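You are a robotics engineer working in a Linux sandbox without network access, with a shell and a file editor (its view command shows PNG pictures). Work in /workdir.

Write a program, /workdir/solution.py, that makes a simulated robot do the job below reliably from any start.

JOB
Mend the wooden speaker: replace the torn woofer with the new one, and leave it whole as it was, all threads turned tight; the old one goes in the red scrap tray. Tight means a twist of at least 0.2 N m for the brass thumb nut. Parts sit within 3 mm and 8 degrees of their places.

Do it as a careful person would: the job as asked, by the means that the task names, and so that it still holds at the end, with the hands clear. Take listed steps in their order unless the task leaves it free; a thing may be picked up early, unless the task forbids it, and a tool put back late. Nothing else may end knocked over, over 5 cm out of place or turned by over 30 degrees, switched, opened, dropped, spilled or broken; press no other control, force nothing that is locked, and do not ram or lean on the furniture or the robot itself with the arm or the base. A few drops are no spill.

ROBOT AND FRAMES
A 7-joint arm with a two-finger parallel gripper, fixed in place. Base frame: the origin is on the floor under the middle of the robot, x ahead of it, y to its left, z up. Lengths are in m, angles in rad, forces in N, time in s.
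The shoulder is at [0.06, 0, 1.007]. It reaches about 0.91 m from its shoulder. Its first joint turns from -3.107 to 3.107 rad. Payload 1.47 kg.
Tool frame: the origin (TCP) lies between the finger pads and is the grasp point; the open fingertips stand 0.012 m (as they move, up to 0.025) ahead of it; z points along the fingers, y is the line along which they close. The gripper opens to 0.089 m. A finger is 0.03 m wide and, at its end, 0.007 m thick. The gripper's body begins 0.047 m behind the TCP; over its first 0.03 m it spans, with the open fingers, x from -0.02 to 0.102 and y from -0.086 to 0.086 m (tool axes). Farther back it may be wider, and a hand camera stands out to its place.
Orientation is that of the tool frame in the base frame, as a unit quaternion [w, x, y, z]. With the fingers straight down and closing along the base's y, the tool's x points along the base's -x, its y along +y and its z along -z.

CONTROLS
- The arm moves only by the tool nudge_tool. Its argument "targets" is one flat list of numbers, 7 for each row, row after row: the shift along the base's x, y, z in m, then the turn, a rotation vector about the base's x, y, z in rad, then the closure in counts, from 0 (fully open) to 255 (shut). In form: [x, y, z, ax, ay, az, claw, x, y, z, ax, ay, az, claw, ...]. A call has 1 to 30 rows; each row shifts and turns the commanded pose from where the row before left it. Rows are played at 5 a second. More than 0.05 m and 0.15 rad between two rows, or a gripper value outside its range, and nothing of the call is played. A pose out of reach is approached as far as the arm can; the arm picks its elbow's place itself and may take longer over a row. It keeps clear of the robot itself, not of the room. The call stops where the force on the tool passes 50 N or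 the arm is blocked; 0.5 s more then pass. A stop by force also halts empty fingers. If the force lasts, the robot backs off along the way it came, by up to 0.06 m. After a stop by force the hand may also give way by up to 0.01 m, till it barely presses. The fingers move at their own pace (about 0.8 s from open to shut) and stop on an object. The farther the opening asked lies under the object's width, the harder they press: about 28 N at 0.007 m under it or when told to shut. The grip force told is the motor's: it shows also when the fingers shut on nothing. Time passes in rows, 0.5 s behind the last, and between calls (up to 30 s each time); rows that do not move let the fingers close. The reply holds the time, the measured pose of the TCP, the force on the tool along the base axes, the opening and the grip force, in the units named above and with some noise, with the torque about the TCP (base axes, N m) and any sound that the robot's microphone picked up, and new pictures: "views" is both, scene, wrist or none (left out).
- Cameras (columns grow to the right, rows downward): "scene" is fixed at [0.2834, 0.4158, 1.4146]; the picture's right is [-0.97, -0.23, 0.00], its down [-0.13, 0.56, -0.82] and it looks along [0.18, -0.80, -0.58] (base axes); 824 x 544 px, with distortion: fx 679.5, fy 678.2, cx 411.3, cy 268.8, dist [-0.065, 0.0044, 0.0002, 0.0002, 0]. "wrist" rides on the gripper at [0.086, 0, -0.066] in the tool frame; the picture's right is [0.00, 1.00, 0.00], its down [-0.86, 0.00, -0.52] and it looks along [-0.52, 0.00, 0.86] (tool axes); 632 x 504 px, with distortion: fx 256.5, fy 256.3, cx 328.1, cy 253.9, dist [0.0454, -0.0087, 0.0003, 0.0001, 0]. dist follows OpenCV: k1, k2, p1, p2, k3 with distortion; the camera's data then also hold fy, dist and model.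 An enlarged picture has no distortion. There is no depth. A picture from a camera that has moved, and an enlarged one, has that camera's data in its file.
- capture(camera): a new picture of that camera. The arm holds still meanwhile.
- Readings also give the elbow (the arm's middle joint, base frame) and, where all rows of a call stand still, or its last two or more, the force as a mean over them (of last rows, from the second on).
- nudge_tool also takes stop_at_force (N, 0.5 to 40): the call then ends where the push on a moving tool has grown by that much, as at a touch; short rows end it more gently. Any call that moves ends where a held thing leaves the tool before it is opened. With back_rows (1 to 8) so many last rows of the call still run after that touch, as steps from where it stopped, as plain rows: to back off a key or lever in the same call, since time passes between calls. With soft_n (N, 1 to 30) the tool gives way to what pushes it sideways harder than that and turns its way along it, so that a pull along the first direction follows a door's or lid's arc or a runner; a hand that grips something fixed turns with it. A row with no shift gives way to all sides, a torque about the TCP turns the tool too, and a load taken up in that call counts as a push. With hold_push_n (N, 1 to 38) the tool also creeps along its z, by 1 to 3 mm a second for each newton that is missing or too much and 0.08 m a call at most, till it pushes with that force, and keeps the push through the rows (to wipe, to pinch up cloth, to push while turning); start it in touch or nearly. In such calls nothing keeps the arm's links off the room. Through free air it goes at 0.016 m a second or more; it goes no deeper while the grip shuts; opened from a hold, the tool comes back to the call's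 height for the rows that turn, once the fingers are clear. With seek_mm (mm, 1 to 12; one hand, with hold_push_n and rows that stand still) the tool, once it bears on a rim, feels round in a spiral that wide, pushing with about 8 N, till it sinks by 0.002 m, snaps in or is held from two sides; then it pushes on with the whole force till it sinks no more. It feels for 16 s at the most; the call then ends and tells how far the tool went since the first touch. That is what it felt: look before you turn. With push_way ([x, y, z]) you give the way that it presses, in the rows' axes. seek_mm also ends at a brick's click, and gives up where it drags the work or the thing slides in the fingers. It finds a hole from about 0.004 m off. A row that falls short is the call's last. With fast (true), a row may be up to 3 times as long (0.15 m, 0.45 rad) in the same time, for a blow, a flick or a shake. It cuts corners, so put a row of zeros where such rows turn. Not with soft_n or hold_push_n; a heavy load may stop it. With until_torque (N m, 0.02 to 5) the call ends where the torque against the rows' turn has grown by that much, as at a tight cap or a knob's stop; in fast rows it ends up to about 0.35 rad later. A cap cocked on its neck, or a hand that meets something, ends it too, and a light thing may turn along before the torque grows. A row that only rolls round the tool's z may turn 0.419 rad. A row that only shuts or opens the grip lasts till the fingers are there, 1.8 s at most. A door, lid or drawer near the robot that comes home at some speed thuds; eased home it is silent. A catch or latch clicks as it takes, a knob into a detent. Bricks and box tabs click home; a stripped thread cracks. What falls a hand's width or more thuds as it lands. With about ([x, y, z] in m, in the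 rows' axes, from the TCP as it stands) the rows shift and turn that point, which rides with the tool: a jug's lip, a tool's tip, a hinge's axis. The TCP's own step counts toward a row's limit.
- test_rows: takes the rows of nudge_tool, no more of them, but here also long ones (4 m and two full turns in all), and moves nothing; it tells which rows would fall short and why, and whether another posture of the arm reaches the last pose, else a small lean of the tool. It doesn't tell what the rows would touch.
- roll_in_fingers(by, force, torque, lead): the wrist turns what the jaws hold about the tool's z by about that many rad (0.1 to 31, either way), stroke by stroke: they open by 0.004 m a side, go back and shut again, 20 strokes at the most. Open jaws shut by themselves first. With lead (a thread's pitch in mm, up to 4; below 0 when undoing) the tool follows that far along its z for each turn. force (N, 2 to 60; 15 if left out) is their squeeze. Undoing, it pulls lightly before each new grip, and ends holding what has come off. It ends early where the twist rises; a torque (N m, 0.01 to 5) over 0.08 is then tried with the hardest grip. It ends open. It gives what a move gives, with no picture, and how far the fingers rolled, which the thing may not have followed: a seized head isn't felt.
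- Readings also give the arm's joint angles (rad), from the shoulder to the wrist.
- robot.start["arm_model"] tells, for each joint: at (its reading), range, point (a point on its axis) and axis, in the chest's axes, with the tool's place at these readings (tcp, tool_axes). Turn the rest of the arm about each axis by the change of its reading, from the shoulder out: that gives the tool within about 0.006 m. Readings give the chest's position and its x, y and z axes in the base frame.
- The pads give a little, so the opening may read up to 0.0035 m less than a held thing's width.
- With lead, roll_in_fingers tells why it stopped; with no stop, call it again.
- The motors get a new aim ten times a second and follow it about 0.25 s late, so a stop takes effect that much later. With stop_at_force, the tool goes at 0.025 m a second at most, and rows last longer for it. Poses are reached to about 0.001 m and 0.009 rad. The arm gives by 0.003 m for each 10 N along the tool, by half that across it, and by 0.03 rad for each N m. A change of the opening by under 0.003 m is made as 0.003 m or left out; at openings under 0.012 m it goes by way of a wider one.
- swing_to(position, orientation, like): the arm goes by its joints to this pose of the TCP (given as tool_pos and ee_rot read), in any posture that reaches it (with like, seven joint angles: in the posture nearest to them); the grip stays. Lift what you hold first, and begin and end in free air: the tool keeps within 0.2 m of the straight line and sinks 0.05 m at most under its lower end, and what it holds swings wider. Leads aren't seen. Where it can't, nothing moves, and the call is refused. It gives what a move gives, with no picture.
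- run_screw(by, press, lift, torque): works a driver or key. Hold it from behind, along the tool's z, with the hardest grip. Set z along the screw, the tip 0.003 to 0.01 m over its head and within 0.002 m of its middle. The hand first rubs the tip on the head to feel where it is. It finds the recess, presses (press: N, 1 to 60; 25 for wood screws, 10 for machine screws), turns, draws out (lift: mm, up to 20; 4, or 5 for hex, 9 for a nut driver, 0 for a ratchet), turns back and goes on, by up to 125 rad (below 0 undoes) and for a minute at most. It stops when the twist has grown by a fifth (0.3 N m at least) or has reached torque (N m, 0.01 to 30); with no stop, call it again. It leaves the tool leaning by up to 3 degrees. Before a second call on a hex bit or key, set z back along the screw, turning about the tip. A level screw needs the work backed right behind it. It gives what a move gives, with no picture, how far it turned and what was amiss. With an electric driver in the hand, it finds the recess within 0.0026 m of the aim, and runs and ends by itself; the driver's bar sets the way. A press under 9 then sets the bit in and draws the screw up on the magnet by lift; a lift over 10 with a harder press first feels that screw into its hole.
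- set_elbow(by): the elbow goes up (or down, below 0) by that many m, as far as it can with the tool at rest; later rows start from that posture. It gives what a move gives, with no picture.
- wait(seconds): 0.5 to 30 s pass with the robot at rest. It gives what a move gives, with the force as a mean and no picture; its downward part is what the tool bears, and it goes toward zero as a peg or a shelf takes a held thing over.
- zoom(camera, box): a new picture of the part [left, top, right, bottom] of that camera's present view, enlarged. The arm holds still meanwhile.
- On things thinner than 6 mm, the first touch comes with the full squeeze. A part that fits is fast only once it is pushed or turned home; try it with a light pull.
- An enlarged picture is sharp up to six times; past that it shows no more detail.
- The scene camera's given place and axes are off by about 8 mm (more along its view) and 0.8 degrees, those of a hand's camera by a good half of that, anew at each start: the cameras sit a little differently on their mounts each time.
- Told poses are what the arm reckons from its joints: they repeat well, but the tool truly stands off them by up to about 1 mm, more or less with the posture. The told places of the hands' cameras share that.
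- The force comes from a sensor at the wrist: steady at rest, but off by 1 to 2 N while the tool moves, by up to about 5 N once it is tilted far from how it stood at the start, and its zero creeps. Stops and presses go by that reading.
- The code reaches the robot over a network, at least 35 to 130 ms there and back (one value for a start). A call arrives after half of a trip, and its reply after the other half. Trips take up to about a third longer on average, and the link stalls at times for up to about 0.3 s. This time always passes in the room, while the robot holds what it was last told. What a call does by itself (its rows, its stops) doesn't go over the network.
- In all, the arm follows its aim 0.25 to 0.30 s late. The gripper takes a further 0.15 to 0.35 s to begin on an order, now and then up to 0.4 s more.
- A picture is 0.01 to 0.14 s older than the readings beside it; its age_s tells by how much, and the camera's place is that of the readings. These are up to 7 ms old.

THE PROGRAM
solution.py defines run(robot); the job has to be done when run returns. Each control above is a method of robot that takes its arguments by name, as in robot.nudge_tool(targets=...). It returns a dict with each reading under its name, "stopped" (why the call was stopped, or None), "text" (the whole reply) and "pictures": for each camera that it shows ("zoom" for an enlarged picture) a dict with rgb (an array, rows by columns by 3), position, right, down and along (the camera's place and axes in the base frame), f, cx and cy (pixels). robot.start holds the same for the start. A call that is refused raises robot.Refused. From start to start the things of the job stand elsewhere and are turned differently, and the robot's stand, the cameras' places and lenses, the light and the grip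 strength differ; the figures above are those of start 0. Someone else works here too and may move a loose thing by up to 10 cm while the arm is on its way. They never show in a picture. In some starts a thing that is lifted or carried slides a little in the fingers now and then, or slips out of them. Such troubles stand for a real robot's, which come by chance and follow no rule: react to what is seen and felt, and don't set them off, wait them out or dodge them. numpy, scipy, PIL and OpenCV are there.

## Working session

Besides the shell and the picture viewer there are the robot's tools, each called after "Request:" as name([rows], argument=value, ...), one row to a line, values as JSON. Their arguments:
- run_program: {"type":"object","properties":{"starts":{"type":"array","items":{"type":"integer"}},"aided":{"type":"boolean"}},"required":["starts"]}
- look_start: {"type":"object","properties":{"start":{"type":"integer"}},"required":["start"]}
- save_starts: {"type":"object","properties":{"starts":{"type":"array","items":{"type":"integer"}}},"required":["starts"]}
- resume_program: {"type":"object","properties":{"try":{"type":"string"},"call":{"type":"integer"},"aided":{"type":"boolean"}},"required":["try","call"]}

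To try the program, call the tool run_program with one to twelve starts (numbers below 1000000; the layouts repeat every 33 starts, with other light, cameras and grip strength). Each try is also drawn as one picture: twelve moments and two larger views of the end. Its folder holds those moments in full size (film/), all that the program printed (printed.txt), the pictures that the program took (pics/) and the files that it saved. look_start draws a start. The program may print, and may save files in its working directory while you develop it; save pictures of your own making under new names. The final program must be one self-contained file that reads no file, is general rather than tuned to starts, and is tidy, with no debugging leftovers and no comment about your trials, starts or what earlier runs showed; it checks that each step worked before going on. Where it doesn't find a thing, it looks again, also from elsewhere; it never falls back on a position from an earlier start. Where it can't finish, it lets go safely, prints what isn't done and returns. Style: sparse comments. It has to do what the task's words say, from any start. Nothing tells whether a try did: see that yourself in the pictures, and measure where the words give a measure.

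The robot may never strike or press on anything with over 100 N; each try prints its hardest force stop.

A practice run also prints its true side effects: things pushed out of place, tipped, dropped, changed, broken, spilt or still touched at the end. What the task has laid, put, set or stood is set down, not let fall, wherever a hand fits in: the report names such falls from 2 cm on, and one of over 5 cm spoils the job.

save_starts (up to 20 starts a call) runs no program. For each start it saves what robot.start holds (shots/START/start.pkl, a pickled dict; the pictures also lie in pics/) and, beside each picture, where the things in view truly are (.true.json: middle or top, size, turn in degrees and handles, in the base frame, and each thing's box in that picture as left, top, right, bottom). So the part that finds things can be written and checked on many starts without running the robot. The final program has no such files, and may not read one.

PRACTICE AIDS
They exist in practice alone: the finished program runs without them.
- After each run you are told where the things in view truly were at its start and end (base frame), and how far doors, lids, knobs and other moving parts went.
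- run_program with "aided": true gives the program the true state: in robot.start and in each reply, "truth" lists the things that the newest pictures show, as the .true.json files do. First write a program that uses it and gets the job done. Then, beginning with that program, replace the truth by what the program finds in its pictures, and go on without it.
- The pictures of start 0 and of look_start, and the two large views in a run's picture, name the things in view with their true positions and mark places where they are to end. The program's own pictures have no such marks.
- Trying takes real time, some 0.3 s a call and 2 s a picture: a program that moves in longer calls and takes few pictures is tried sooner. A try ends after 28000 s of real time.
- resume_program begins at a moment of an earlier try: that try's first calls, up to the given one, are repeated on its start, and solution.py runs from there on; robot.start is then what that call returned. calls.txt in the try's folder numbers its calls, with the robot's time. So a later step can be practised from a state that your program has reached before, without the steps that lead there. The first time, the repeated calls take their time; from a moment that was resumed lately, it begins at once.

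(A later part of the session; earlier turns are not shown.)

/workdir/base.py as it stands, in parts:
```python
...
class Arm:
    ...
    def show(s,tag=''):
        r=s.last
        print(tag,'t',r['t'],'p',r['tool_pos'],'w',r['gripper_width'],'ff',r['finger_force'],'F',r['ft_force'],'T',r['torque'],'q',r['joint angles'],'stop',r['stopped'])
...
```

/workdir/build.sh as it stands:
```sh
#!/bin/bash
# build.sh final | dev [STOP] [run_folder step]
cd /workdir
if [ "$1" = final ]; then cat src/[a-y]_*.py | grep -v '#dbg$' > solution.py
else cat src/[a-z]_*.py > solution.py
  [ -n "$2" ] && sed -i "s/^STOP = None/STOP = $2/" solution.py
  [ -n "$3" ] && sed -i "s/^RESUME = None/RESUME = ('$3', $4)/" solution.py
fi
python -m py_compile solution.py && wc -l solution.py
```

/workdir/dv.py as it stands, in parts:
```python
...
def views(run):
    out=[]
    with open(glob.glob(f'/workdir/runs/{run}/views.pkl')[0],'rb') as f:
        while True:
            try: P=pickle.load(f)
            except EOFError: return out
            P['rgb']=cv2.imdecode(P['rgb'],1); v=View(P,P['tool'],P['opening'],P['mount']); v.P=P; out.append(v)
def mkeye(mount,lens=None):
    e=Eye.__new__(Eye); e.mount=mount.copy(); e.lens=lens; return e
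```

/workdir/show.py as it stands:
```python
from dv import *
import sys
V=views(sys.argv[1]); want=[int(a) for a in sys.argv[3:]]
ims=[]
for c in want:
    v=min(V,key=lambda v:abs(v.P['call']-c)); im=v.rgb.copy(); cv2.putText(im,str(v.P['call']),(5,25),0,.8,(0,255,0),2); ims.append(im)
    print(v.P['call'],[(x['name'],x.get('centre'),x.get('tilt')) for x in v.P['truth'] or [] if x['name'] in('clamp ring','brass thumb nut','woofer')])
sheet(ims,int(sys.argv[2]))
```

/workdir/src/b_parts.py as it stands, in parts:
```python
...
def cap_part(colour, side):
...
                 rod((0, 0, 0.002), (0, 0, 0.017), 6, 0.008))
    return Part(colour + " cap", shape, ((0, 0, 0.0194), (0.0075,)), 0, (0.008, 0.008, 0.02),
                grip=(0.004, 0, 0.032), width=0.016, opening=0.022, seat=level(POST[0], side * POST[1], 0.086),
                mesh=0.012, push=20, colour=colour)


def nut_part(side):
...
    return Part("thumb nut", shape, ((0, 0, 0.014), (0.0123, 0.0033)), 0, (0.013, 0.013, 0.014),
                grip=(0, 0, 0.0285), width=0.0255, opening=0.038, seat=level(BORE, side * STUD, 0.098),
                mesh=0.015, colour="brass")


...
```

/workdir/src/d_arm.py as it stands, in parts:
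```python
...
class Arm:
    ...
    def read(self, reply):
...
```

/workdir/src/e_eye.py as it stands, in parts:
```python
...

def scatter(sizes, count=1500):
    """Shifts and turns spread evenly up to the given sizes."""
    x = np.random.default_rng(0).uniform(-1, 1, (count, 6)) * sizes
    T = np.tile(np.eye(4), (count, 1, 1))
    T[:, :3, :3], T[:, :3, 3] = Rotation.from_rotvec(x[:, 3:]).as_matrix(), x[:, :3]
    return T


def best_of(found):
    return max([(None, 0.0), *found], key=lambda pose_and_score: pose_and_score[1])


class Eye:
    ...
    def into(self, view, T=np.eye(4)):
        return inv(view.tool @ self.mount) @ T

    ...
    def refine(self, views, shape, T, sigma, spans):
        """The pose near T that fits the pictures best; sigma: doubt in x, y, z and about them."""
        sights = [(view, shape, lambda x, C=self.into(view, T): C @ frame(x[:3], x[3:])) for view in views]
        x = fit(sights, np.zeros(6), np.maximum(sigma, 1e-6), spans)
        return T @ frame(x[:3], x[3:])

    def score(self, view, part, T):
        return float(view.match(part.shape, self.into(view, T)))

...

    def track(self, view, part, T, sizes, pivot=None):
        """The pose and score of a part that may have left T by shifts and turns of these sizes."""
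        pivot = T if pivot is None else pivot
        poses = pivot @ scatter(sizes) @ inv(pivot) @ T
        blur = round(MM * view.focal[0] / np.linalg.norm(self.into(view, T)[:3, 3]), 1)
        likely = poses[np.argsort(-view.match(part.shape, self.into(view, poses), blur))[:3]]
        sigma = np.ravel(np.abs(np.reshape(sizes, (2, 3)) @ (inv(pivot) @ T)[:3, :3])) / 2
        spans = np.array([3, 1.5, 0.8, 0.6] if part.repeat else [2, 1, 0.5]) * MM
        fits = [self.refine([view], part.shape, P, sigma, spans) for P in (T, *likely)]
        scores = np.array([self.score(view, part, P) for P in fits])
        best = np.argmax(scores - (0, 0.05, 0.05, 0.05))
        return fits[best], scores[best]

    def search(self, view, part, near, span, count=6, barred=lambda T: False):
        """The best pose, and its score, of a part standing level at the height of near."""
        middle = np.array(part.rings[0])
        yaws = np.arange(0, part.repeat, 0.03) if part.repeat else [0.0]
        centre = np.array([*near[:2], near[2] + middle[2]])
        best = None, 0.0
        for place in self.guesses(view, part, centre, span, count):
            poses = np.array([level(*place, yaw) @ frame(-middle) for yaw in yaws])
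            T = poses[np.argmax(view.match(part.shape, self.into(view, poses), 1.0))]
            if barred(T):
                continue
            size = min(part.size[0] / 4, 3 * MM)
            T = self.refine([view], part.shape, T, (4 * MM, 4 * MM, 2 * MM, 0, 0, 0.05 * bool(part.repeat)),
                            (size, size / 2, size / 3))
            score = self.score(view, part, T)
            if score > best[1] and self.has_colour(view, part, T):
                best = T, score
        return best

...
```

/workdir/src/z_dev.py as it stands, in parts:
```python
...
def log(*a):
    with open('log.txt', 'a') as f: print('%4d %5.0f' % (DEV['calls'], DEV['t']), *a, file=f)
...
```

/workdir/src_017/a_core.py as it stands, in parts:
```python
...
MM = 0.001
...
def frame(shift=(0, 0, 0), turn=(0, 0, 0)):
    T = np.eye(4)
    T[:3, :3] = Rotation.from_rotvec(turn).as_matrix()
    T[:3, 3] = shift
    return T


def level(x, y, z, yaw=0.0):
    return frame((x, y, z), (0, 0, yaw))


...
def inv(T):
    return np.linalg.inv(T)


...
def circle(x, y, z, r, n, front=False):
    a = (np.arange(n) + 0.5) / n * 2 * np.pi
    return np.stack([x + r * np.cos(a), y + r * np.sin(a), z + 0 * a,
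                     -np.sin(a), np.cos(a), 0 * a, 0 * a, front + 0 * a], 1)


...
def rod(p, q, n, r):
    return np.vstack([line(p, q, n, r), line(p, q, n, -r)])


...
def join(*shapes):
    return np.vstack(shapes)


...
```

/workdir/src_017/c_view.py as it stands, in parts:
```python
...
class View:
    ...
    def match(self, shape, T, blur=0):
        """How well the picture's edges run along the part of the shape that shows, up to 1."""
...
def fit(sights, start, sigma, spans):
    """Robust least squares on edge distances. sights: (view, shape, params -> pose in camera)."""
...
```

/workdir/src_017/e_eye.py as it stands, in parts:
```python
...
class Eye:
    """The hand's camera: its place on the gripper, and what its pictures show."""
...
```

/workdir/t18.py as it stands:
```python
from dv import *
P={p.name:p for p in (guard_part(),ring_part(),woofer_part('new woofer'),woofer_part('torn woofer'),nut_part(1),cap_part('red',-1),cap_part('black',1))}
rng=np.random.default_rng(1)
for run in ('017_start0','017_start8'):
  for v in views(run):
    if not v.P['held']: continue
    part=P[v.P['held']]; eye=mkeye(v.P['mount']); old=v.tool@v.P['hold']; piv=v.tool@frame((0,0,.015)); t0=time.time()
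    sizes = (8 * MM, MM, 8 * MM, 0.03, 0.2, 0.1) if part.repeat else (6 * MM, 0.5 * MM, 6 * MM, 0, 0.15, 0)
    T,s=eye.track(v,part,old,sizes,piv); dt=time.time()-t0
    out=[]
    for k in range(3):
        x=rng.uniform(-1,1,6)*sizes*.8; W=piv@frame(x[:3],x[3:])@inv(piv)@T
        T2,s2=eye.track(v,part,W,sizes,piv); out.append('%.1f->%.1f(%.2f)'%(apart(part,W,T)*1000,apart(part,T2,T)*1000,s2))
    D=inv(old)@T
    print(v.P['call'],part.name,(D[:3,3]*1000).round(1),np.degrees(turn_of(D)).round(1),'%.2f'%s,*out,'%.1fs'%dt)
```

```bash
cd /workdir && python - <<'EOF'
p='src/e_eye.py'; s=open(p).read()
a=s.index("    def track(self"); b=s.index("    def search(self")
s=s[:a]+'''    def track(self, view, part, T, sizes, pivot=None):
        """The pose and score of a part that may have left T by shifts and turns of these sizes."""
        pivot = T if pivot is None else pivot
        random, shifts = np.random.default_rng(0), np.zeros((1, 6))
        pixels = MM * view.focal[0] / np.linalg.norm(self.into(view, T)[:3, 3])
        for spread, blur, kept in ((1, 0.8, 60), (0.3, 0.5, 30), (0.15, 0.3, 15), (0.08, 0.2, 1)):
            shifts = np.repeat(shifts, 3000 // len(shifts), 0)
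            shifts += random.uniform(-spread, spread, shifts.shape) * sizes
            poses = pivot @ frames(shifts) @ inv(pivot) @ T
            order = np.argsort(-view.match(part.shape[::1 + len(part.shape) // 150], self.into(view, poses),
                                           round(blur * pixels, 1)))
            shifts = shifts[order[:kept]]
        sigma = np.ravel(np.abs(np.reshape(sizes, (2, 3)) @ (inv(pivot) @ T)[:3, :3])) / 3
        spans = np.array([2, 1, 0.6] if part.repeat else [1, 0.5]) * MM
        stayed, shifted = (self.refine([view], part.shape, P, sigma, spans) for P in (T, poses[order[0]]))
        scores = self.score(view, part, stayed), self.score(view, part, shifted)
        return (shifted, scores[1]) if scores[1] > scores[0] + 0.04 else (stayed, scores[0])

'''+s[b:]
a=s.index("def scatter("); b=s.index("def best_of")
s=s[:a]+s[b:]
open(p,'w').write(s)
p='src/a_core.py'; s=open(p).read()
s=s.replace('''def level(x''','''def frames(x):
    T = np.tile(np.eye(4), (len(x), 1, 1))
    T[:, :3, :3], T[:, :3, 3] = Rotation.from_rotvec(x[:, 3:]).as_matrix(), x[:, :3]
    return T


def level(x''')
open(p,'w').write(s)
EOF
cat > t19.py <<'EOF'
from dv import *
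# fit radii of cap / nut from in-hand views with z fixed
for run in ('017_start0','017_start8','017_start1','017_start16'):
  for v in views(run):
    n=v.P['held']
    if not n or not('cap' in n or 'nut' in n and v.P['call']>330): continue
    eye=mkeye(v.P['mount']); C=eye.into(v,v.tool@v.P['hold'])
    out=[]
    for shp,r0,z in (((circle(0,0,.0194,.0072,40)),.0072,.0194),(circle(0,0,0,.008,60,True),.008,0)) if 'cap' in n else ((circle(0,0,.014,.0123,60),.0123,.014),(circle(0,0,.014,.0033,24),.0033,.014),(circle(0,0,0,.0125,60,True),.0125,0)):
        def pose(x): 
            S=np.diag([1+x[2],1+x[2],1,1.]); return C@frame((x[0],x[1],0))@S
        x=fit([(v,shp,pose)],[0,0,0],[MM,MM,.05] if z else [1e-6,MM,.05],np.array([1,.6,.4,.3])*MM)
        out.append('x%.2f y%.2f r%.2f'%(x[0]*1e3,x[1]*1e3,r0*(1+x[2])*1e3))
    print(run[4:],v.P['call'],n,*out,sep=' | ')
EOF
python t19.py
```

```text
start0 | 70 | red cap | x0.30 y0.03 r7.03 | x-0.00 y0.03 r7.97
start0 | 74 | red cap | x0.32 y0.04 r7.02 | x-0.00 y0.05 r7.97
start0 | 96 | black cap | x0.27 y-0.00 r7.02 | x-0.00 y0.05 r7.96
start0 | 99 | black cap | x0.28 y0.01 r7.01 | x-0.00 y0.05 r7.97
start0 | 349 | thumb nut | x0.61 y-0.10 r12.29 | x0.63 y-0.09 r3.36 | x-0.00 y0.25 r12.36
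start0 | 358 | thumb nut | x0.71 y0.04 r12.28 | x0.75 y0.01 r3.24 | x-0.00 y-0.13 r12.35
start0 | 411 | thumb nut | x0.23 y-0.18 r12.35 | x0.28 y-0.11 r3.37 | x0.00 y-0.26 r12.50
start0 | 420 | thumb nut | x0.36 y0.04 r12.29 | x0.42 y0.05 r3.26 | x-0.00 y-0.19 r12.45
start8 | 69 | red cap | x-0.24 y-0.22 r7.02 | x-0.00 y-0.11 r7.55
start8 | 72 | red cap | x-0.84 y-0.21 r7.09 | x-0.00 y0.05 r7.99
start8 | 94 | black cap | x-0.11 y-0.06 r7.01 | x-0.00 y-0.03 r7.60
start8 | 97 | black cap | x-0.12 y-0.07 r7.01 | x-0.00 y0.02 r7.62
start8 | 378 | thumb nut | x-0.64 y-0.09 r12.21 | x-0.72 y0.06 r3.29 | x0.00 y-0.05 r12.53
start8 | 387 | thumb nut | x-0.64 y0.01 r12.27 | x-0.71 y0.05 r3.29 | x0.00 y0.02 r12.24
start8 | 442 | thumb nut | x0.26 y0.10 r12.27 | x0.24 y0.04 r3.30 | x-0.00 y0.09 r12.57
start8 | 451 | thumb nut | x0.92 y0.13 r12.21 | x0.94 y0.09 r3.29 | x0.00 y-0.16 r12.43
start1 | 70 | red cap | x-0.03 y-0.20 r7.05 | x-0.00 y-0.12 r7.69
start1 | 74 | red cap | x-0.04 y-0.19 r7.06 | x-0.00 y-0.10 r7.71
start1 | 96 | black cap | x0.37 y-0.01 r7.00 | x-0.00 y0.02 r7.91
start1 | 99 | black cap | x0.40 y-0.01 r7.01 | x-0.00 y0.03 r7.91
start1 | 385 | thumb nut | x-0.44 y0.02 r12.24 | x-0.45 y0.05 r3.31 | x0.00 y0.24 r12.07
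start1 | 394 | thumb nut | x0.40 y-0.06 r12.36 | x0.40 y-0.07 r3.31 | x-0.00 y0.14 r12.60
start1 | 447 | thumb nut | x-0.19 y0.11 r12.32 | x-0.18 y0.08 r3.29 | x-0.00 y0.23 r12.57
start1 | 457 | thumb nut | x-0.27 y-0.15 r12.19 | x0.10 y-0.36 r3.33 | x0.00 y-0.02 r12.66
start16 | 69 | red cap | x0.34 y-0.08 r7.01 | x0.00 y-0.15 r8.05
start16 | 72 | red cap | x0.36 y-0.10 r7.00 | x0.00 y-0.16 r8.03
start16 | 94 | black cap | x0.03 y-0.27 r7.03 | x-0.00 y-0.31 r7.78
start16 | 97 | black cap | x0.04 y-0.28 r7.03 | x-0.00 y-0.27 r7.76
start16 | 378 | thumb nut | x-0.46 y-0.35 r12.23 | x-0.40 y-0.45 r3.35 | x-0.00 y0.07 r12.68
start16 | 387 | thumb nut | x-0.18 y-0.37 r12.29 | x-0.14 y-0.35 r3.28 | x-0.00 y0.23 r12.38
start16 | 440 | thumb nut | x0.27 y-0.05 r12.28 | x0.28 y-0.11 r3.34 | x0.00 y0.06 r12.38
start16 | 449 | thumb nut | x0.41 y-0.06 r12.29 | x0.48 y0.00 r3.28 | x0.00 y0.48 r12.85
```

```bash
cd /workdir && python - <<'EOF'
p='src/b_parts.py'; s=open(p).read()
s=s.replace('''    shape = join(circle(0, 0, 0.0194, 0.0072, 24), circle(0, 0, 0, 0.008, 24, front=True),
                 rod((0, 0, 0.002), (0, 0, 0.017), 6, 0.008))''','''    shape = join(circle(0, 0, 0.0194, 0.007, 30), circle(0, 0, 0, 0.008, 30, front=True),
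                 rod((0, 0, 0.001), (0, 0, 0.012), 4, 0.0079))''').replace("(0.0075,)","(0.0072,)")
s=s.replace("shape = join(circle(0, 0, 0.014, 0.0123, 40), circle(0, 0, 0.014, 0.0033, 14))","shape = join(circle(0, 0, 0.014, 0.0123, 40), circle(0, 0, 0.014, 0.0033, 16))")
open(p,'w').write(s)
EOF
python t18.py | awk 'NR%3!=0' | cut -c1-150
```

```text
45 wire guard [-0.5 -0.1 -0. ] [ 0.4  0.5 -0.2] 0.49 12.9->0.1(0.49) 13.3->1.7(0.45) 16.6->0.0(0.49) 0.5s
48 wire guard [-0.2  0.  -0. ] [0.  0.1 0.1] 0.53 13.0->0.1(0.53) 17.5->0.1(0.53) 11.2->0.1(0.53) 0.5s
74 red cap [-0.4  0.  -0.4] [-0.   0.8  0. ] 0.68 5.5->0.1(0.68) 3.3->0.1(0.68) 5.2->0.1(0.68) 0.3s
96 black cap [-0.4  0.  -0.4] [ 0.   0.7 -0. ] 0.67 4.7->0.1(0.68) 4.9->0.1(0.68) 4.6->0.0(0.67) 0.3s
147 thumb nut [-0.4 -0.  -4.5] [-0.  -0.1  0. ] 0.76 5.5->0.1(0.76) 2.6->0.1(0.76) 2.5->0.5(0.74) 0.2s
150 thumb nut [-0.2 -0.1 -4.4] [-0.  -0.3  0. ] 0.73 4.7->0.0(0.73) 5.5->0.0(0.73) 5.2->0.1(0.73) 0.2s
202 thumb nut [ 0.5  0.1 -3.8] [-0.   0.3  0. ] 0.73 1.3->0.1(0.72) 4.0->0.0(0.73) 6.1->0.1(0.73) 0.2s
224 clamp ring [ 0.2 -0.   0.3] [-0.2  0.1 -0. ] 0.65 16.1->0.2(0.66) 14.0->0.1(0.66) 9.6->0.1(0.66) 0.3s
252 torn woofer [ 0.2  0.  -0.2] [-0.   0.1  0.1] 0.69 15.8->0.2(0.69) 10.7->0.8(0.69) 10.7->0.6(0.70) 0.3s
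255 torn woofer [ 0.3 -0.   0.1] [ 0.  -0.2 -0.1] 0.74 13.6->0.3(0.75) 11.0->0.0(0.74) 8.6->0.5(0.74) 0.3s
284 new woofer [-0.2 -0.  -0.1] [-0.   0.1 -0.1] 0.70 9.1->0.1(0.70) 10.9->0.1(0.70) 16.1->0.1(0.70) 0.4s
312 clamp ring [0.2 0.7 0.2] [-0.2  0.1  0.2] 0.61 18.1->0.8(0.62) 14.2->1.8(0.59) 4.7->0.7(0.62) 0.3s
349 thumb nut [ 0.4 -0.1 -0.1] [-0.   0.1  0. ] 0.71 3.0->0.1(0.71) 4.2->0.1(0.71) 4.6->0.1(0.71) 0.2s
358 thumb nut [ 0.5  0.  -0.2] [-0. -0.  0.] 0.67 2.9->0.4(0.67) 3.5->0.9(0.68) 3.3->0.7(0.67) 0.2s
420 thumb nut [ 0.   0.  -0.3] [ 0.   0.2 -0. ] 0.67 2.9->1.4(0.68) 3.3->1.7(0.68) 1.4->0.2(0.66) 0.2s
44 wire guard [-0.  -0.1  0.2] [ 0.4  0.  -0.1] 0.53 23.9->0.1(0.53) 9.8->1.1(0.47) 14.8->0.2(0.53) 0.5s
69 red cap [-0.9 -0.2 -0.4] [ 0.   0.5 -0. ] 0.63 2.8->0.1(0.66) 5.2->0.1(0.66) 3.7->0.1(0.66) 0.3s
72 red cap [-0.9 -0.2  0.1] [-0.   0.7 -0. ] 0.68 5.5->0.0(0.68) 5.2->0.0(0.68) 3.5->0.0(0.68) 0.3s
97 black cap [-1.  -0.1 -0.5] [ 0.   0.7 -0. ] 0.66 5.7->0.1(0.66) 4.8->0.1(0.66) 3.5->0.1(0.67) 0.3s
148 thumb nut [-0.4 -0.1 -3.8] [-0.  -0.5 -0. ] 0.78 4.9->0.1(0.78) 2.9->0.3(0.77) 3.8->0.0(0.78) 0.2s
202 thumb nut [-1.  -0.1 -4.6] [ 0.  -0.4  0. ] 0.79 5.1->0.0(0.79) 4.8->0.1(0.79) 4.0->0.2(0.78) 0.2s
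205 thumb nut [-8.7  0.6  1.8] [-0.  10.7 -0. ] 0.17 6.3->1.5(0.19) 0.4->0.4(0.18) 1.9->8.8(0.24) 0.2s
230 clamp ring [-0.  0.  0.] [ 0.1  0.  -0.1] 0.67 7.7->1.1(0.65) 13.1->0.7(0.68) 9.9->0.3(0.67) 0.3s
255 torn woofer [-0.2  0.2  0.2] [ 0.1 -0.1  0.1] 0.72 10.6->0.1(0.72) 20.4->0.1(0.72) 9.1->0.2(0.72) 0.3s
283 new woofer [ 0.2  0.2 -2. ] [ 0.2 -0.4 -1.5] 0.66 9.3->0.2(0.66) 7.7->5.7(0.67) 13.9->2.3(0.67) 0.3s
304 new woofer [-0.2  0.   0.1] [-0.  0. -0.] 0.80 12.8->0.0(0.80) 7.3->0.3(0.80) 7.6->0.0(0.80) 0.3s
341 clamp ring [ 0.2 -0.4 -0.1] [-0.1  0.  -0.2] 0.69 20.4->0.1(0.70) 9.5->0.2(0.70) 17.0->1.3(0.68) 0.3s
350 clamp ring [ 0.  0. -0.] [-0.  -0.  -0.3] 0.74 10.7->0.5(0.73) 15.4->0.1(0.73) 12.1->1.2(0.69) 0.3s
387 thumb nut [-0.2  0.  -0.4] [-0.  -0.1 -0. ] 0.71 4.8->0.0(0.71) 5.5->0.2(0.72) 5.0->0.1(0.72) 0.2s
442 thumb nut [0.1 0.  0.1] [ 0.   0.1 -0. ] 0.84 6.5->0.0(0.84) 4.4->0.1(0.84) 2.6->0.1(0.84) 0.2s
```

```bash
cd /workdir
./build.sh dev None
```

```text
1425 solution.py
```

Request:
run_program(starts=[0,8,24,31], aided=true)

```text
start 0: the program ran to its end; ended at 135 s after 87 calls; force stops 0; side effects: none; picture: runs/018_start0/film.png
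truly, at the start (base frame, m): speaker cabinet middle [0.344, -0.394, 0.796], turned -88.0 degrees; woofer middle [0.614, -0.434, 0.774], turned -86.0 degrees; clamp ring middle [0.343, -0.358, 0.832], turned -88.0 degrees; brass thumb nut middle [0.274, -0.36, 0.845], turned -88.0 degrees; brass thumb nut middle [0.412, -0.356, 0.845], turned -88.0 degrees; red terminal cap middle [0.327, -0.437, 0.836], turned -88.0 degrees; black terminal cap middle [0.363, -0.436, 0.836], turned -88.0 degrees; wire guard middle [0.344, -0.394, 0.852], turned -88.0 degrees; torn woofer middle [0.344, -0.375, 0.806], turned -88.0 degrees; scrap tray top [0.56, -0.145, 0.744], turned -90.0 degrees
truly, at the end (base frame, m): speaker cabinet middle [0.344, -0.394, 0.796], turned -88.0 degrees; woofer middle [0.614, -0.434, 0.774], turned -86.0 degrees; clamp ring middle [0.343, -0.358, 0.832], turned -88.0 degrees; brass thumb nut middle [0.274, -0.36, 0.845], turned -88.0 degrees; brass thumb nut middle [0.412, -0.356, 0.845], turned -88.0 degrees; red terminal cap middle [0.327, -0.437, 0.836], turned -88.0 degrees; black terminal cap middle [0.363, -0.436, 0.836], turned -88.0 degrees; wire guard middle [0.344, -0.394, 0.852], turned -88.0 degrees; torn woofer middle [0.344, -0.375, 0.806], turned -88.0 degrees; scrap tray top [0.56, -0.145, 0.744], turned -90.0 degrees
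FAILED Unfinished('the cabinet was not found')

start 8: the program ran to its end; ended at 141 s after 85 calls; force stops 0; side effects: none; picture: runs/018_start8/film.png
truly, at the start (base frame, m): speaker cabinet middle [0.674, 0.044, 0.796], turned -42.0 degrees; woofer middle [0.918, 0.083, 0.774], turned 162.0 degrees; clamp ring middle [0.647, 0.067, 0.832], turned -42.0 degrees; brass thumb nut middle [0.602, 0.016, 0.845], turned -42.0 degrees; brass thumb nut middle [0.693, 0.119, 0.845], turned -42.0 degrees; red terminal cap middle [0.694, 0.002, 0.836], turned -42.0 degrees; black terminal cap middle [0.718, 0.029, 0.836], turned -42.0 degrees; wire guard middle [0.674, 0.044, 0.852], turned -42.0 degrees; torn woofer middle [0.66, 0.056, 0.806], turned -42.0 degrees; scrap tray top [0.64, 0.364, 0.744], turned -45.0 degrees; blue channel board middle [0.38, 0.61, 0.756], turned -45.0 degrees; green channel board middle [0.334, 0.656, 0.756], turned -45.0 degrees; red scrap tray middle [0.64, 0.364, 0.755], turned -45.0 degrees; needle meter middle [0.449, 0.69, 0.751], turned -45.0 degrees
truly, at the end (base frame, m): speaker cabinet middle [0.674, 0.044, 0.796], turned -42.0 degrees; woofer middle [0.918, 0.083, 0.774], turned 162.0 degrees; clamp ring middle [0.647, 0.067, 0.832], turned -42.0 degrees; brass thumb nut middle [0.602, 0.016, 0.845], turned -42.0 degrees; brass thumb nut middle [0.693, 0.119, 0.845], turned -42.0 degrees; red terminal cap middle [0.694, 0.002, 0.836], turned -42.0 degrees; black terminal cap middle [0.718, 0.029, 0.836], turned -42.0 degrees; wire guard middle [0.674, 0.044, 0.852], turned -42.0 degrees; torn woofer middle [0.66, 0.056, 0.806], turned -42.0 degrees; scrap tray top [0.64, 0.364, 0.744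], turned -45.0 degrees
FAILED Unfinished('the cabinet was not found')

start 24: the program ran to its end; ended at 192 s after 95 calls; force stops 0; side effects: none; picture: runs/018_start24/film.png
truly, at the start (base frame, m): speaker cabinet middle [0.54, 0.088, 0.796], turned -92.0 degrees; woofer middle [0.681, -0.181, 0.774], turned -171.0 degrees; clamp ring middle [0.542, 0.124, 0.832], turned -92.0 degrees; brass thumb nut middle [0.473, 0.127, 0.845], turned -92.0 degrees; brass thumb nut middle [0.611, 0.122, 0.845], turned -92.0 degrees; red terminal cap middle [0.521, 0.047, 0.836], turned -92.0 degrees; black terminal cap middle [0.557, 0.045, 0.836], turned -92.0 degrees; wire guard middle [0.54, 0.088, 0.852], turned -92.0 degrees; torn woofer middle [0.541, 0.108, 0.806], turned -92.0 degrees; scrap tray top [0.732, 0.046, 0.744], turned 94.0 degrees
truly, at the end (base frame, m): speaker cabinet middle [0.54, 0.088, 0.796], turned -92.0 degrees; woofer middle [0.681, -0.181, 0.774], turned -171.0 degrees; clamp ring middle [0.542, 0.124, 0.832], turned -92.0 degrees; brass thumb nut middle [0.473, 0.127, 0.845], turned -92.0 degrees; brass thumb nut middle [0.611, 0.122, 0.845], turned -92.0 degrees; red terminal cap middle [0.521, 0.047, 0.836], turned -92.0 degrees; black terminal cap middle [0.557, 0.045, 0.836], turned -92.0 degrees; wire guard middle [0.54, 0.088, 0.852], turned -92.0 degrees; torn woofer middle [0.541, 0.108, 0.806], turned -92.0 degrees; scrap tray top [0.732, 0.046, 0.744], turned 94.0 degrees
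FAILED Unfinished('the cabinet was not found')

start 31: the program ran to its end; ended at 173 s after 89 calls; force stops 0; side effects: none; picture: runs/018_start31/film.png
truly, at the start (base frame, m): speaker cabinet middle [0.503, 0.412, 0.796], turned -59.0 degrees; woofer middle [0.774, 0.358, 0.774], turned -117.0 degrees; clamp ring middle [0.485, 0.443, 0.832], turned -59.0 degrees; brass thumb nut middle [0.425, 0.407, 0.845], turned -59.0 degrees; brass thumb nut middle [0.544, 0.478, 0.845], turned -59.0 degrees; red terminal cap middle [0.509, 0.367, 0.836], turned -59.0 degrees; black terminal cap middle [0.54, 0.385, 0.836], turned -59.0 degrees; wire guard middle [0.503, 0.412, 0.852], turned -59.0 degrees; torn woofer middle [0.493, 0.429, 0.806], turned -59.0 degrees; scrap tray top [0.322, 0.612, 0.744], turned -45.0 degrees; body sleeve middle [0.75, 0.141, 0.775], turned -45.0 degrees
truly, at the end (base frame, m): speaker cabinet middle [0.503, 0.412, 0.796], turned -59.0 degrees; woofer middle [0.774, 0.358, 0.774], turned -117.0 degrees; clamp ring middle [0.485, 0.443, 0.832], turned -59.0 degrees; brass thumb nut middle [0.425, 0.407, 0.845], turned -59.0 degrees; brass thumb nut middle [0.544, 0.478, 0.845], turned -59.0 degrees; red terminal cap middle [0.509, 0.367, 0.836], turned -59.0 degrees; black terminal cap middle [0.54, 0.385, 0.836], turned -59.0 degrees; wire guard middle [0.503, 0.412, 0.852], turned -59.0 degrees; torn woofer middle [0.493, 0.429, 0.806], turned -59.0 degrees; scrap tray top [0.322, 0.612, 0.744], turned -45.0 degrees; body sleeve middle [0.75, 0.141, 0.775], turned -45.0 degrees
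FAILED Unfinished('the cabinet was not found')
```

```bash
cd /workdir && sed -n '/== step 1/,$p' runs/018_start0/log.txt | head -20 | cut -c1-200; grep -c . runs/018_start24/log.txt; grep 'spot\|calib1' runs/018_start24/log.txt | cut -c1-120
```

```text
  28    52 == step 1 take_off wire guard
  31    59 locate cabinet (0.3945 -0.4444 0.7403 y139.1 t0.0) 0.11 [52.56 48.58 0.32 mm | -0.0 -0.0 -132.6 deg] true-est [-50.54  50.38  -0.82] yaw 132.9 tilt 0
  35    64 hunt cabinet (0.3442 -0.3934 0.7392 y-88.4 t0.0) 0.68 true-est [-0.24 -0.59  0.27] yaw 0.4 tilt 0
  38    69 locate cabinet (0.3995 -0.4469 0.7407 y123.3 t0.0) 0.11 [55.05 53.74 0.69 mm | -0.0 -0.0 -148.3 deg] true-est [-55.53  52.9   -1.19] yaw 148.7 tilt 0
  41    73 hunt cabinet (0.5270 -0.1974 0.7403 y-66.3 t0.0) 0.18 true-est [-183.03 -196.59   -0.83] yaw -21.7 tilt 0
  44    77 hunt cabinet (0.3443 -0.3934 0.7395 y-88.5 t0.0) 0.63 true-est [-0.28 -0.59  0.03] yaw 0.5 tilt 0
  47    81 locate cabinet (0.3946 -0.4450 0.7406 y138.9 t0.0) 0.12 [52.96 48.94 0.60 mm | -0.0 0.0 -132.6 deg] true-est [-50.62  51.04  -1.1 ] yaw 133.1 tilt 0
  50    85 hunt cabinet (0.3447 -0.3932 0.7395 y-88.5 t0.0) 0.64 true-est [-0.66 -0.85  0.02] yaw 0.5 tilt 0
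  53    88 locate cabinet (0.3997 -0.4459 0.7409 y123.8 t0.0) 0.12 [54.25 53.64 0.92 mm | 0.0 0.0 -147.7 deg] true-est [-55.73  51.95  -1.42] yaw 148.2 tilt 0
  56    93 hunt cabinet (0.3443 -0.3930 0.7390 y-88.4 t0.0) 0.68 true-est [-0.31 -0.96  0.46] yaw 0.4 tilt 0
  59    97 locate cabinet (0.4420 -0.3732 0.7405 y-168.8 t0.0) 0.11 [-17.04 98.27 0.53 mm | 0.0 0.0 -80.4 deg] true-est [-98.05 -20.8   -1.03] yaw 80.8 tilt 0
  62   102 hunt cabinet (0.5541 -0.4775 0.7400 y75.1 t0.0) 0.19 true-est [-210.13   83.52   -0.47] yaw -163.1 tilt 0
  65   105 hunt cabinet (0.3444 -0.3932 0.7394 y-88.5 t0.0) 0.64 true-est [-0.42 -0.76  0.11] yaw 0.5 tilt 0
  68   109 locate cabinet (0.3998 -0.4462 0.7406 y123.8 t0.0) 0.11 [54.40 53.98 0.56 mm | -0.0 0.0 -147.7 deg] true-est [-55.81  52.19  -1.06] yaw 148.2 tilt 0
  71   113 hunt cabinet (0.3445 -0.3929 0.7395 y-88.5 t0.0) 0.63 true-est [-0.53 -1.13  0.05] yaw 0.5 tilt 0
  74   117 locate cabinet (0.3955 -0.4454 0.7401 y138.9 t0.0) 0.1 [53.91 49.59 0.08 mm | -0.0 0.0 -132.6 deg] true-est [-51.54  51.43  -0.58] yaw 133.1 tilt 0
  77   122 hunt cabinet (0.3442 -0.3935 0.7390 y-88.4 t0.0) 0.68 true-est [-0.19 -0.49  0.47] yaw 0.4 tilt 0
  80   126 locate cabinet (0.3943 -0.4449 0.7405 y139.0 t0.0) 0.1 [52.79 48.62 0.50 mm | -0.0 -0.0 -132.6 deg] true-est [-50.29  50.89  -1.  ] yaw 133.0 tilt 0
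  83   130 hunt cabinet (0.5695 -0.4795 0.7400 y85.4 t0.0) 0.21 true-est [-225.46   85.54   -0.51] yaw -173.4 tilt 0
  86   134 hunt cabinet (0.3445 -0.3934 0.7394 y-88.5 t0.0) 0.64 true-est [-0.45 -0.65  0.08] yaw 0.5 tilt 0
60
  14    19 spot_in cabinet (0.5380 0.0832 0.7437 y-91.9 t0.0) 0.68
  27    52 calib1 [   -5.12    -4.51     4.19    -7.29     3.18     4.16   540.13    87.83   740.   -1609.65]
  27    52 spot_in scrap tray (0.7317 0.0446 0.7404 y94.0 t0.0) 0.66
  27    52 spot_in new woofer (0.6973 -0.1801 0.7394 y-171.5 t0.0) 0.77
  27    52 spot wire guard (0.5300 0.4800 0.7400 y0.0 t0.0) 0.02
  27    52 spot clamp ring none 0.02
  37    73 spot_in scrap tray (0.7317 0.0446 0.7404 y94.0 t0.0) 0.66
  37    73 spot_in new woofer (0.6973 -0.1801 0.7394 y-171.5 t0.0) 0.77
  37    73 spot wire guard (0.5300 0.4800 0.7400 y0.0 t0.0) 0.02
  37    73 spot clamp ring none 0.02
  37    73 spot wire guard (0.5300 0.4700 0.7400 y0.0 t0.0) 0.012
  37    73 spot clamp ring none 0.012
  37    73 spot wire guard (0.5300 0.4650 0.7400 y0.0 t0.0) 0.006
  37    73 spot clamp ring (0.6250 0.2900 0.7400 y-90.0 t0.0) 0.006
  37    73 spot thumb nut (0.6200 -0.0850 0.7400 y-100.0 t0.0) 0.006
  37    73 spot thumb nut (0.4700 0.2750 0.7400 y0.0 t0.0) 0.006
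  37    73 spot red cap (0.6750 -0.0850 0.7400 y-90.0 t0.0) 0.006
  37    73 spot black cap (0.5600 -0.1650 0.7400 y-120.0 t0.0) 0.006
```

```bash
cd /workdir && sed -i 's/for place in self.guesses(view, part, centre, span, count):/for place in self.guesses(view, part, centre, span + middle[0], count):/' src/e_eye.py && ./build.sh dev None
```

```text
1425 solution.py
```

Request:
run_program(starts=[0,8,24,31], aided=true)

```text
start 0: the program ran to its end; ended at 911 s after 469 calls; force stops 0; side effects: none; picture: runs/019_start0/film.png
truly, at the start (base frame, m): speaker cabinet middle [0.344, -0.394, 0.796], turned -88.0 degrees; woofer middle [0.614, -0.434, 0.774], turned -86.0 degrees; clamp ring middle [0.343, -0.358, 0.832], turned -88.0 degrees; brass thumb nut middle [0.274, -0.36, 0.845], turned -88.0 degrees; brass thumb nut middle [0.412, -0.356, 0.845], turned -88.0 degrees; red terminal cap middle [0.327, -0.437, 0.836], turned -88.0 degrees; black terminal cap middle [0.363, -0.436, 0.836], turned -88.0 degrees; wire guard middle [0.344, -0.394, 0.852], turned -88.0 degrees; torn woofer middle [0.344, -0.375, 0.806], turned -88.0 degrees; scrap tray top [0.56, -0.145, 0.744], turned -90.0 degrees
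truly, at the end (base frame, m): speaker cabinet middle [0.344, -0.394, 0.796], turned -88.0 degrees; woofer middle [0.343, -0.374, 0.806], turned -88.0 degrees; clamp ring middle [0.342, -0.358, 0.832], turned -88.0 degrees; brass thumb nut middle [0.274, -0.36, 0.845], turned 162.0 degrees; brass thumb nut middle [0.412, -0.356, 0.845], turned 164.0 degrees; red terminal cap middle [0.327, -0.436, 0.836], turned -88.0 degrees; black terminal cap middle [0.363, -0.435, 0.836], turned -77.0 degrees; wire guard middle [0.344, -0.394, 0.852], turned -88.0 degrees; torn woofer middle [0.561, -0.145, 0.778], turned -90.0 degrees; scrap tray top [0.56, -0.145, 0.744], turned -90.0 degrees; red scrap tray middle [0.56, -0.145, 0.755], turned -90.0 degrees
done

start 8: the program ran to its end; ended at 424 s after 220 calls; force stops 0; side effects: none; picture: runs/019_start8/film.png
truly, at the start (base frame, m): speaker cabinet middle [0.674, 0.044, 0.796], turned -42.0 degrees; woofer middle [0.918, 0.083, 0.774], turned 162.0 degrees; clamp ring middle [0.647, 0.067, 0.832], turned -42.0 degrees; brass thumb nut middle [0.602, 0.016, 0.845], turned -42.0 degrees; brass thumb nut middle [0.693, 0.119, 0.845], turned -42.0 degrees; red terminal cap middle [0.694, 0.002, 0.836], turned -42.0 degrees; black terminal cap middle [0.718, 0.029, 0.836], turned -42.0 degrees; wire guard middle [0.674, 0.044, 0.852], turned -42.0 degrees; torn woofer middle [0.66, 0.056, 0.806], turned -42.0 degrees; scrap tray top [0.64, 0.364, 0.744], turned -45.0 degrees; blue channel board middle [0.38, 0.61, 0.756], turned -45.0 degrees; green channel board middle [0.334, 0.656, 0.756], turned -45.0 degrees; red scrap tray middle [0.64, 0.364, 0.755], turned -45.0 degrees;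 needle meter middle [0.449, 0.69, 0.751], turned -45.0 degrees
truly, at the end (base frame, m): speaker cabinet middle [0.674, 0.044, 0.796], turned -42.0 degrees; woofer middle [0.918, 0.083, 0.774], turned 162.0 degrees; clamp ring middle [0.647, 0.067, 0.832], turned -42.0 degrees; brass thumb nut middle [0.601, 0.016, 0.851], turned 38.0 degrees; brass thumb nut middle [0.44, 0.296, 0.747], turned -9.0 degrees; red terminal cap middle [0.71, 0.22, 0.749], turned 30.0 degrees; black terminal cap middle [0.525, 0.501, 0.749], turned -8.0 degrees; wire guard middle [0.36, 0.416, 0.768], turned 40.0 degrees; torn woofer middle [0.66, 0.057, 0.806], turned -42.0 degrees; scrap tray top [0.64, 0.364, 0.744], turned -45.0 degrees; red scrap tray middle [0.64, 0.364, 0.755], turned -45.0 degrees
the thumb nut did not come along; trying again
the thumb nut is not where it was; trying again
the thumb nut is not where it was; trying again
the thumb nut is not where it was; trying again
the thumb nut is not where it was; trying again
the thumb nut is not where it was; trying again
FAILED Unfinished('one step went wrong time after time')

start 24: the program ran to its end; ended at 102 s after 48 calls; force stops 0; side effects: none; picture: runs/019_start24/film.png
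truly, at the start (base frame, m): speaker cabinet middle [0.54, 0.088, 0.796], turned -92.0 degrees; woofer middle [0.681, -0.181, 0.774], turned -171.0 degrees; clamp ring middle [0.542, 0.124, 0.832], turned -92.0 degrees; brass thumb nut middle [0.473, 0.127, 0.845], turned -92.0 degrees; brass thumb nut middle [0.611, 0.122, 0.845], turned -92.0 degrees; red terminal cap middle [0.521, 0.047, 0.836], turned -92.0 degrees; black terminal cap middle [0.557, 0.045, 0.836], turned -92.0 degrees; wire guard middle [0.54, 0.088, 0.852], turned -92.0 degrees; torn woofer middle [0.541, 0.108, 0.806], turned -92.0 degrees; scrap tray top [0.732, 0.046, 0.744], turned 94.0 degrees
truly, at the end (base frame, m): speaker cabinet middle [0.54, 0.088, 0.796], turned -92.0 degrees; woofer middle [0.681, -0.181, 0.774], turned -171.0 degrees; clamp ring middle [0.542, 0.124, 0.832], turned -92.0 degrees; brass thumb nut middle [0.473, 0.127, 0.845], turned -92.0 degrees; brass thumb nut middle [0.611, 0.122, 0.845], turned -92.0 degrees; red terminal cap middle [0.521, 0.047, 0.836], turned -92.0 degrees; black terminal cap middle [0.557, 0.045, 0.836], turned -92.0 degrees; wire guard middle [0.54, 0.088, 0.852], turned -92.0 degrees; torn woofer middle [0.541, 0.108, 0.806], turned -92.0 degrees; scrap tray top [0.732, 0.046, 0.744], turned 94.0 degrees
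FAILED Unfinished('room to lay the parts aside was not found')

start 31: the program ran to its end; ended at 1024 s after 520 calls; force stops 0; side effects: none; picture: runs/019_start31/film.png
truly, at the start (base frame, m): speaker cabinet middle [0.503, 0.412, 0.796], turned -59.0 degrees; woofer middle [0.774, 0.358, 0.774], turned -117.0 degrees; clamp ring middle [0.485, 0.443, 0.832], turned -59.0 degrees; brass thumb nut middle [0.425, 0.407, 0.845], turned -59.0 degrees; brass thumb nut middle [0.544, 0.478, 0.845], turned -59.0 degrees; red terminal cap middle [0.509, 0.367, 0.836], turned -59.0 degrees; black terminal cap middle [0.54, 0.385, 0.836], turned -59.0 degrees; wire guard middle [0.503, 0.412, 0.852], turned -59.0 degrees; torn woofer middle [0.493, 0.429, 0.806], turned -59.0 degrees; scrap tray top [0.322, 0.612, 0.744], turned -45.0 degrees; body sleeve middle [0.75, 0.141, 0.775], turned -45.0 degrees
truly, at the end (base frame, m): speaker cabinet middle [0.503, 0.412, 0.796], turned -59.0 degrees; woofer middle [0.493, 0.428, 0.806], turned -59.0 degrees; clamp ring middle [0.484, 0.443, 0.832], turned -60.0 degrees; brass thumb nut middle [0.425, 0.407, 0.845], turned -90.0 degrees; brass thumb nut middle [0.544, 0.478, 0.845], turned -56.0 degrees; red terminal cap middle [0.509, 0.366, 0.836], turned 136.0 degrees; black terminal cap middle [0.54, 0.385, 0.836], turned -100.0 degrees; wire guard middle [0.503, 0.412, 0.853], turned -59.0 degrees; torn woofer middle [0.319, 0.61, 0.778], turned -45.0 degrees; red scrap tray middle [0.322, 0.612, 0.755], turned -45.0 degrees; speaker leaflet middle [0.614, 0.727, 0.873], turned -45.0 degrees; body sleeve middle [0.75, 0.141, 0.775], turned -45.0 degrees
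done
```

```bash
cd /workdir; cat > lg.sh <<'EOF'
#!/bin/bash
# lg.sh run from_step [to_step] : condensed log
f=runs/$1/log.txt
sed -n "/== step $2 /,/== step ${3:-99} /p" $f | grep -v 'settled\|^  File\|^    \S\|  stroke\|~~~' | sed 's/stopped in row \([0-9]*\): FORCE/F\1/; s/ T\[[^]]*\]//; s/  */ /g' | cut -c1-${W:-190}
EOF
chmod +x lg.sh; ./lg.sh 019_start31 10 | grep -v 'locate\|last look\|lift\|grasp\|hold'; echo; sed -n '/== step 5/,$p' runs/019_start8/log.txt | grep -v settled | sed 's/ T\[[^]]*\]//' | cut -c1-170 | head -24
```

```text
 297 581 == step 10 put_on thumb nut
 321 616 lower 4 [-0.01 -0.29 -0.5 ] w0.0256 F[-0.6 0.7 0.4] j7 -1.28 F6
 344 679 pull True [0.00 0.00 0.00 mm | -0.0 -0.0 0.2 deg] w0.0253 F[-0.6 1.6 0.6] j7 -0.88 F5
 348 683 inspect thumb nut [0.36 -0.23 -0.11 mm | 0.0 0.0 0.0 deg] 0.6 0.4 true-est [-0.48 1.31 0.11] yaw 173.3 tilt 0
 348 683 == step 11 put_on thumb nut
 372 720 lower 4 [-0.07 -0.35 -0.6 ] w0.0256 F[0. 0.3 0.2] j7 1.78 F5
 394 781 pull True [0.00 0.00 0.00 mm | 0.0 -0.0 -0.2 deg] w0.0256 F[ 0.1 -0.1 0.8] j7 -0.59 F4
 398 785 inspect thumb nut [0.00 -0.01 1.07 mm | 0.0 0.0 0.0 deg] 0.43 1.1 true-est [-0.79 0.28 -1.07] yaw -148.7 tilt 0
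 398 785 == step 12 tighten thumb nut
 407 824 ! roll_in_fingers the twist at the wrist rose to the torque asked for
 407 824 tighten [425.6 406.2 866.1] w0.0397 F[ 0.2 -0.2 0.2] j7 2.09 fingers rolled: 3.648 | strokes: 3 | stopped: the twist at the wrist rose to the torque asked for
 410 826 inspect thumb nut [-0.23 -0.15 -0.54 mm | 0.0 0.0 -0.0 deg] 0.8 0.6 true-est [-0.55 0.14 0.54] yaw -30.7 tilt 0
 410 826 == step 13 tighten thumb nut
 420 862 ! roll_in_fingers the twist at the wrist rose to the torque asked for
 420 862 tighten [543.7 477.1 865.6] w0.0384 F[ 0. -0.1 0.3] j7 0.99 fingers rolled: 3.316 | strokes: 3 | stopped: the twist at the wrist rose to the torque asked for
 423 864 inspect thumb nut [-0.22 -0.40 -0.08 mm | 0.0 -0.0 0.0 deg] 0.56 0.5 true-est [-0.04 0.9 0.08] yaw 3.3 tilt 0
 423 864 == step 14 tighten thumb nut
 432 890 ! roll_in_fingers the twist at the wrist rose to the torque asked for
 432 890 tighten [425.8 406.4 866.7] w0.0397 F[0.1 0.1 0.1] j7 2.66 fingers rolled: 0.768 | strokes: 2 | stopped: the twist at the wrist rose to the torque asked for
 435 893 inspect thumb nut [0.10 0.08 -0.39 mm | -0.0 0.0 -0.0 deg] 0.73 0.4 true-est [-0.92 0.31 0.39] yaw -30.7 tilt 0
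 435 893 == step 15 put_on red cap
 459 932 lower 4 [0.06 0.07 1.1 ] w0.0157 F[ 0. -0.2 1. ] j7 -1.37 F6
 460 935 ! nudge_tool stopped in row 11: the force on the tool changed by as much as was asked; the commanded pose now lies on the row's line, as far along as the tool got heard: snap
 460 935 lower 20 [ 0.16 -0.33 0.1 ] w0.0157 F[ 0.2 -0.3 0.8] j7 -1.36 heard: snap | F11
 463 937 inspect red cap [0.00 -0.05 0.30 mm | 0.0 -0.0 0.0 deg] 0.43 0.3 true-est [-0.41 0.38 -0.3 ] yaw -164.7 tilt 0
 463 937 == step 16 put_on black cap
 487 972 lower 4 [0.06 0.37 1. ] w0.0157 F[ 0. -0.3 0.8] j7 -1.36 F7
 488 975 ! nudge_tool stopped in row 11: the force on the tool changed by as much as was asked; the commanded pose now lies on the row's line, as far along as the tool got heard: snap
 488 975 lower 20 [ 0.16 -0.03 -0.2 ] w0.0157 F[ 0.2 -2. 0.7] j7 -1.35 heard: snap | F11
 491 978 inspect black cap [0.00 0.04 0.13 mm | -0.0 -0.0 0.0 deg] 0.44 0.1 true-est [-0.45 0.97 -0.13] yaw -40.7 tilt 0
 491 978 == step 17 put_on wire guard
 515 1015 lower 4 [-0.19 0.02 1.18] w0.0296 F[-0.4 0. 0.5] j7 1.78 F6
 516 1018 lower 26 [0.11 0.32 0.88] w0.0296 F[-5.9 -5.7 20.3] j7 1.78 
 519 1022 inspect wire guard [-0.29 -0.01 1.01 mm | 0.3 -0.1 -0.1 deg] 0.57 1.7 true-est [-0.19 0.82 0.49] yaw 0.4 tilt 0
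 519 1022 == end

 129   271 == step 5 take_off thumb nut
 132   276 locate cabinet (0.6746 0.0435 0.7400 y-41.7 t0.0) 0.71 [0.11 0.49 0.02 mm | 0.0 -0.0 0.1 deg] true-est [-0.65  0.53 -0.52] yaw -0.3 tilt 0
 132   276    cabinet [0.12 0.51 0.04 mm | 0.0 -0.0 0.0 deg]
 135   279 last look thumb nut [-0.11 0.07 -0.33 mm | 0.0 -0.0 0.0 deg] 0.6 true-est [0.62 0.13 0.33] yaw -0.2 tilt 0
 140   285 grasp thumb nut [0.22 0.12 -0.20 mm | 0.0 0.1 0.1 deg] 0.0 w0.0259 F[0.2 0.  0.2] j7 0.71 
 141   287    stroke 8 [601.5  15.5 867.1] w0.0253 F[-0.3 -0.1  0.2] j7 -2.47 
 144   296    stroke 12 [601.6  15.5 867.4] w0.0259 F[ 0.2 -0.5  0.1] j7 -2.47 
 147   304    stroke 12 [601.7  15.5 869.1] w0.0253 F[-0.5 -0.1  0.2] j7 -2.48 
 150   313    stroke 12 [601.7  15.6 869.2] w0.0259 F[ 0.6 -0.2  0.2] j7 -2.46 
 153   321    stroke 12 [601.7  15.8 870.2] w0.0253 F[ 0.3 -0.5  0.4] j7 -2.48 
 156   329    stroke 12 [601.4  15.8 870.7] w0.0259 F[ 0.2 -0.1  0.2] j7 -2.48 
 159   338    stroke 12 [601.6  15.4 871.5] w0.0253 F[ 0.6 -0.1  0.3] j7 -2.47 
 162   346    stroke 12 [601.3  15.8 873. ] w0.0259 F[0.2 0.  0.5] j7 -2.48 
 165   355    stroke 12 [601.5  16.2 873.7] w0.0253 F[ 0.4 -0.3  0.2] j7 -2.48 
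 168   362    stroke 6 [601.8  15.9 873.5] w0.0259 F[ 0.2 -0.4  0.4] j7 -0.09 
 169   363 pull False [-0.08 -0.02 -4.20 mm | -0.0 0.0 0.1 deg] w0.0259 F[0.4 0.  0. ] j7 -0.09 
 170   364    ! nudge_tool stopped in row 5: the held thing left the tool; the commanded pose is now the measured one
 170   364 lift w0.0000 F[-0.1 -0.1  0.4] j7 -0.08 stopped in row 5: the held thing left the tool; the commanded pose is now the measured one
 170   364 RETRY the thumb nut did not come along w0.0000 F[-0.1 -0.1  0.4] j7 -0.08 stopped in row 5: the held thing left the tool; the commanded pose is now the measure
 175   370 locate cabinet (0.6740 0.0434 0.7398 y-41.8 t0.0) 0.78 [-0.28 -0.01 -0.17 mm | 0.0 -0.0 -0.0 deg] true-est [-0.02  0.64 -0.33] yaw -0.2 tilt 0
 175   370    cabinet [-0.30 0.03 0.01 mm | 0.0 -0.0 0.0 deg]
 178   374 locate cabinet (0.6739 0.0436 0.7399 y-41.8 t0.0) 0.72 [-0.49 0.09 -0.12 mm | -0.0 -0.0 -0.0 deg] true-est [ 0.06  0.42 -0.38] yaw -0.2 tilt 0
 178   374    cabinet [-0.51 0.16 0.05 mm | -0.0 -0.0 -0.1 deg]
 182   378 last look thumb nut [-5.61 0.08 0.39 mm | 0.0 -0.0 -0.0 deg] 0.26 true-est [ 3.72 -3.54  5.61] yaw 79.8 tilt 0
```

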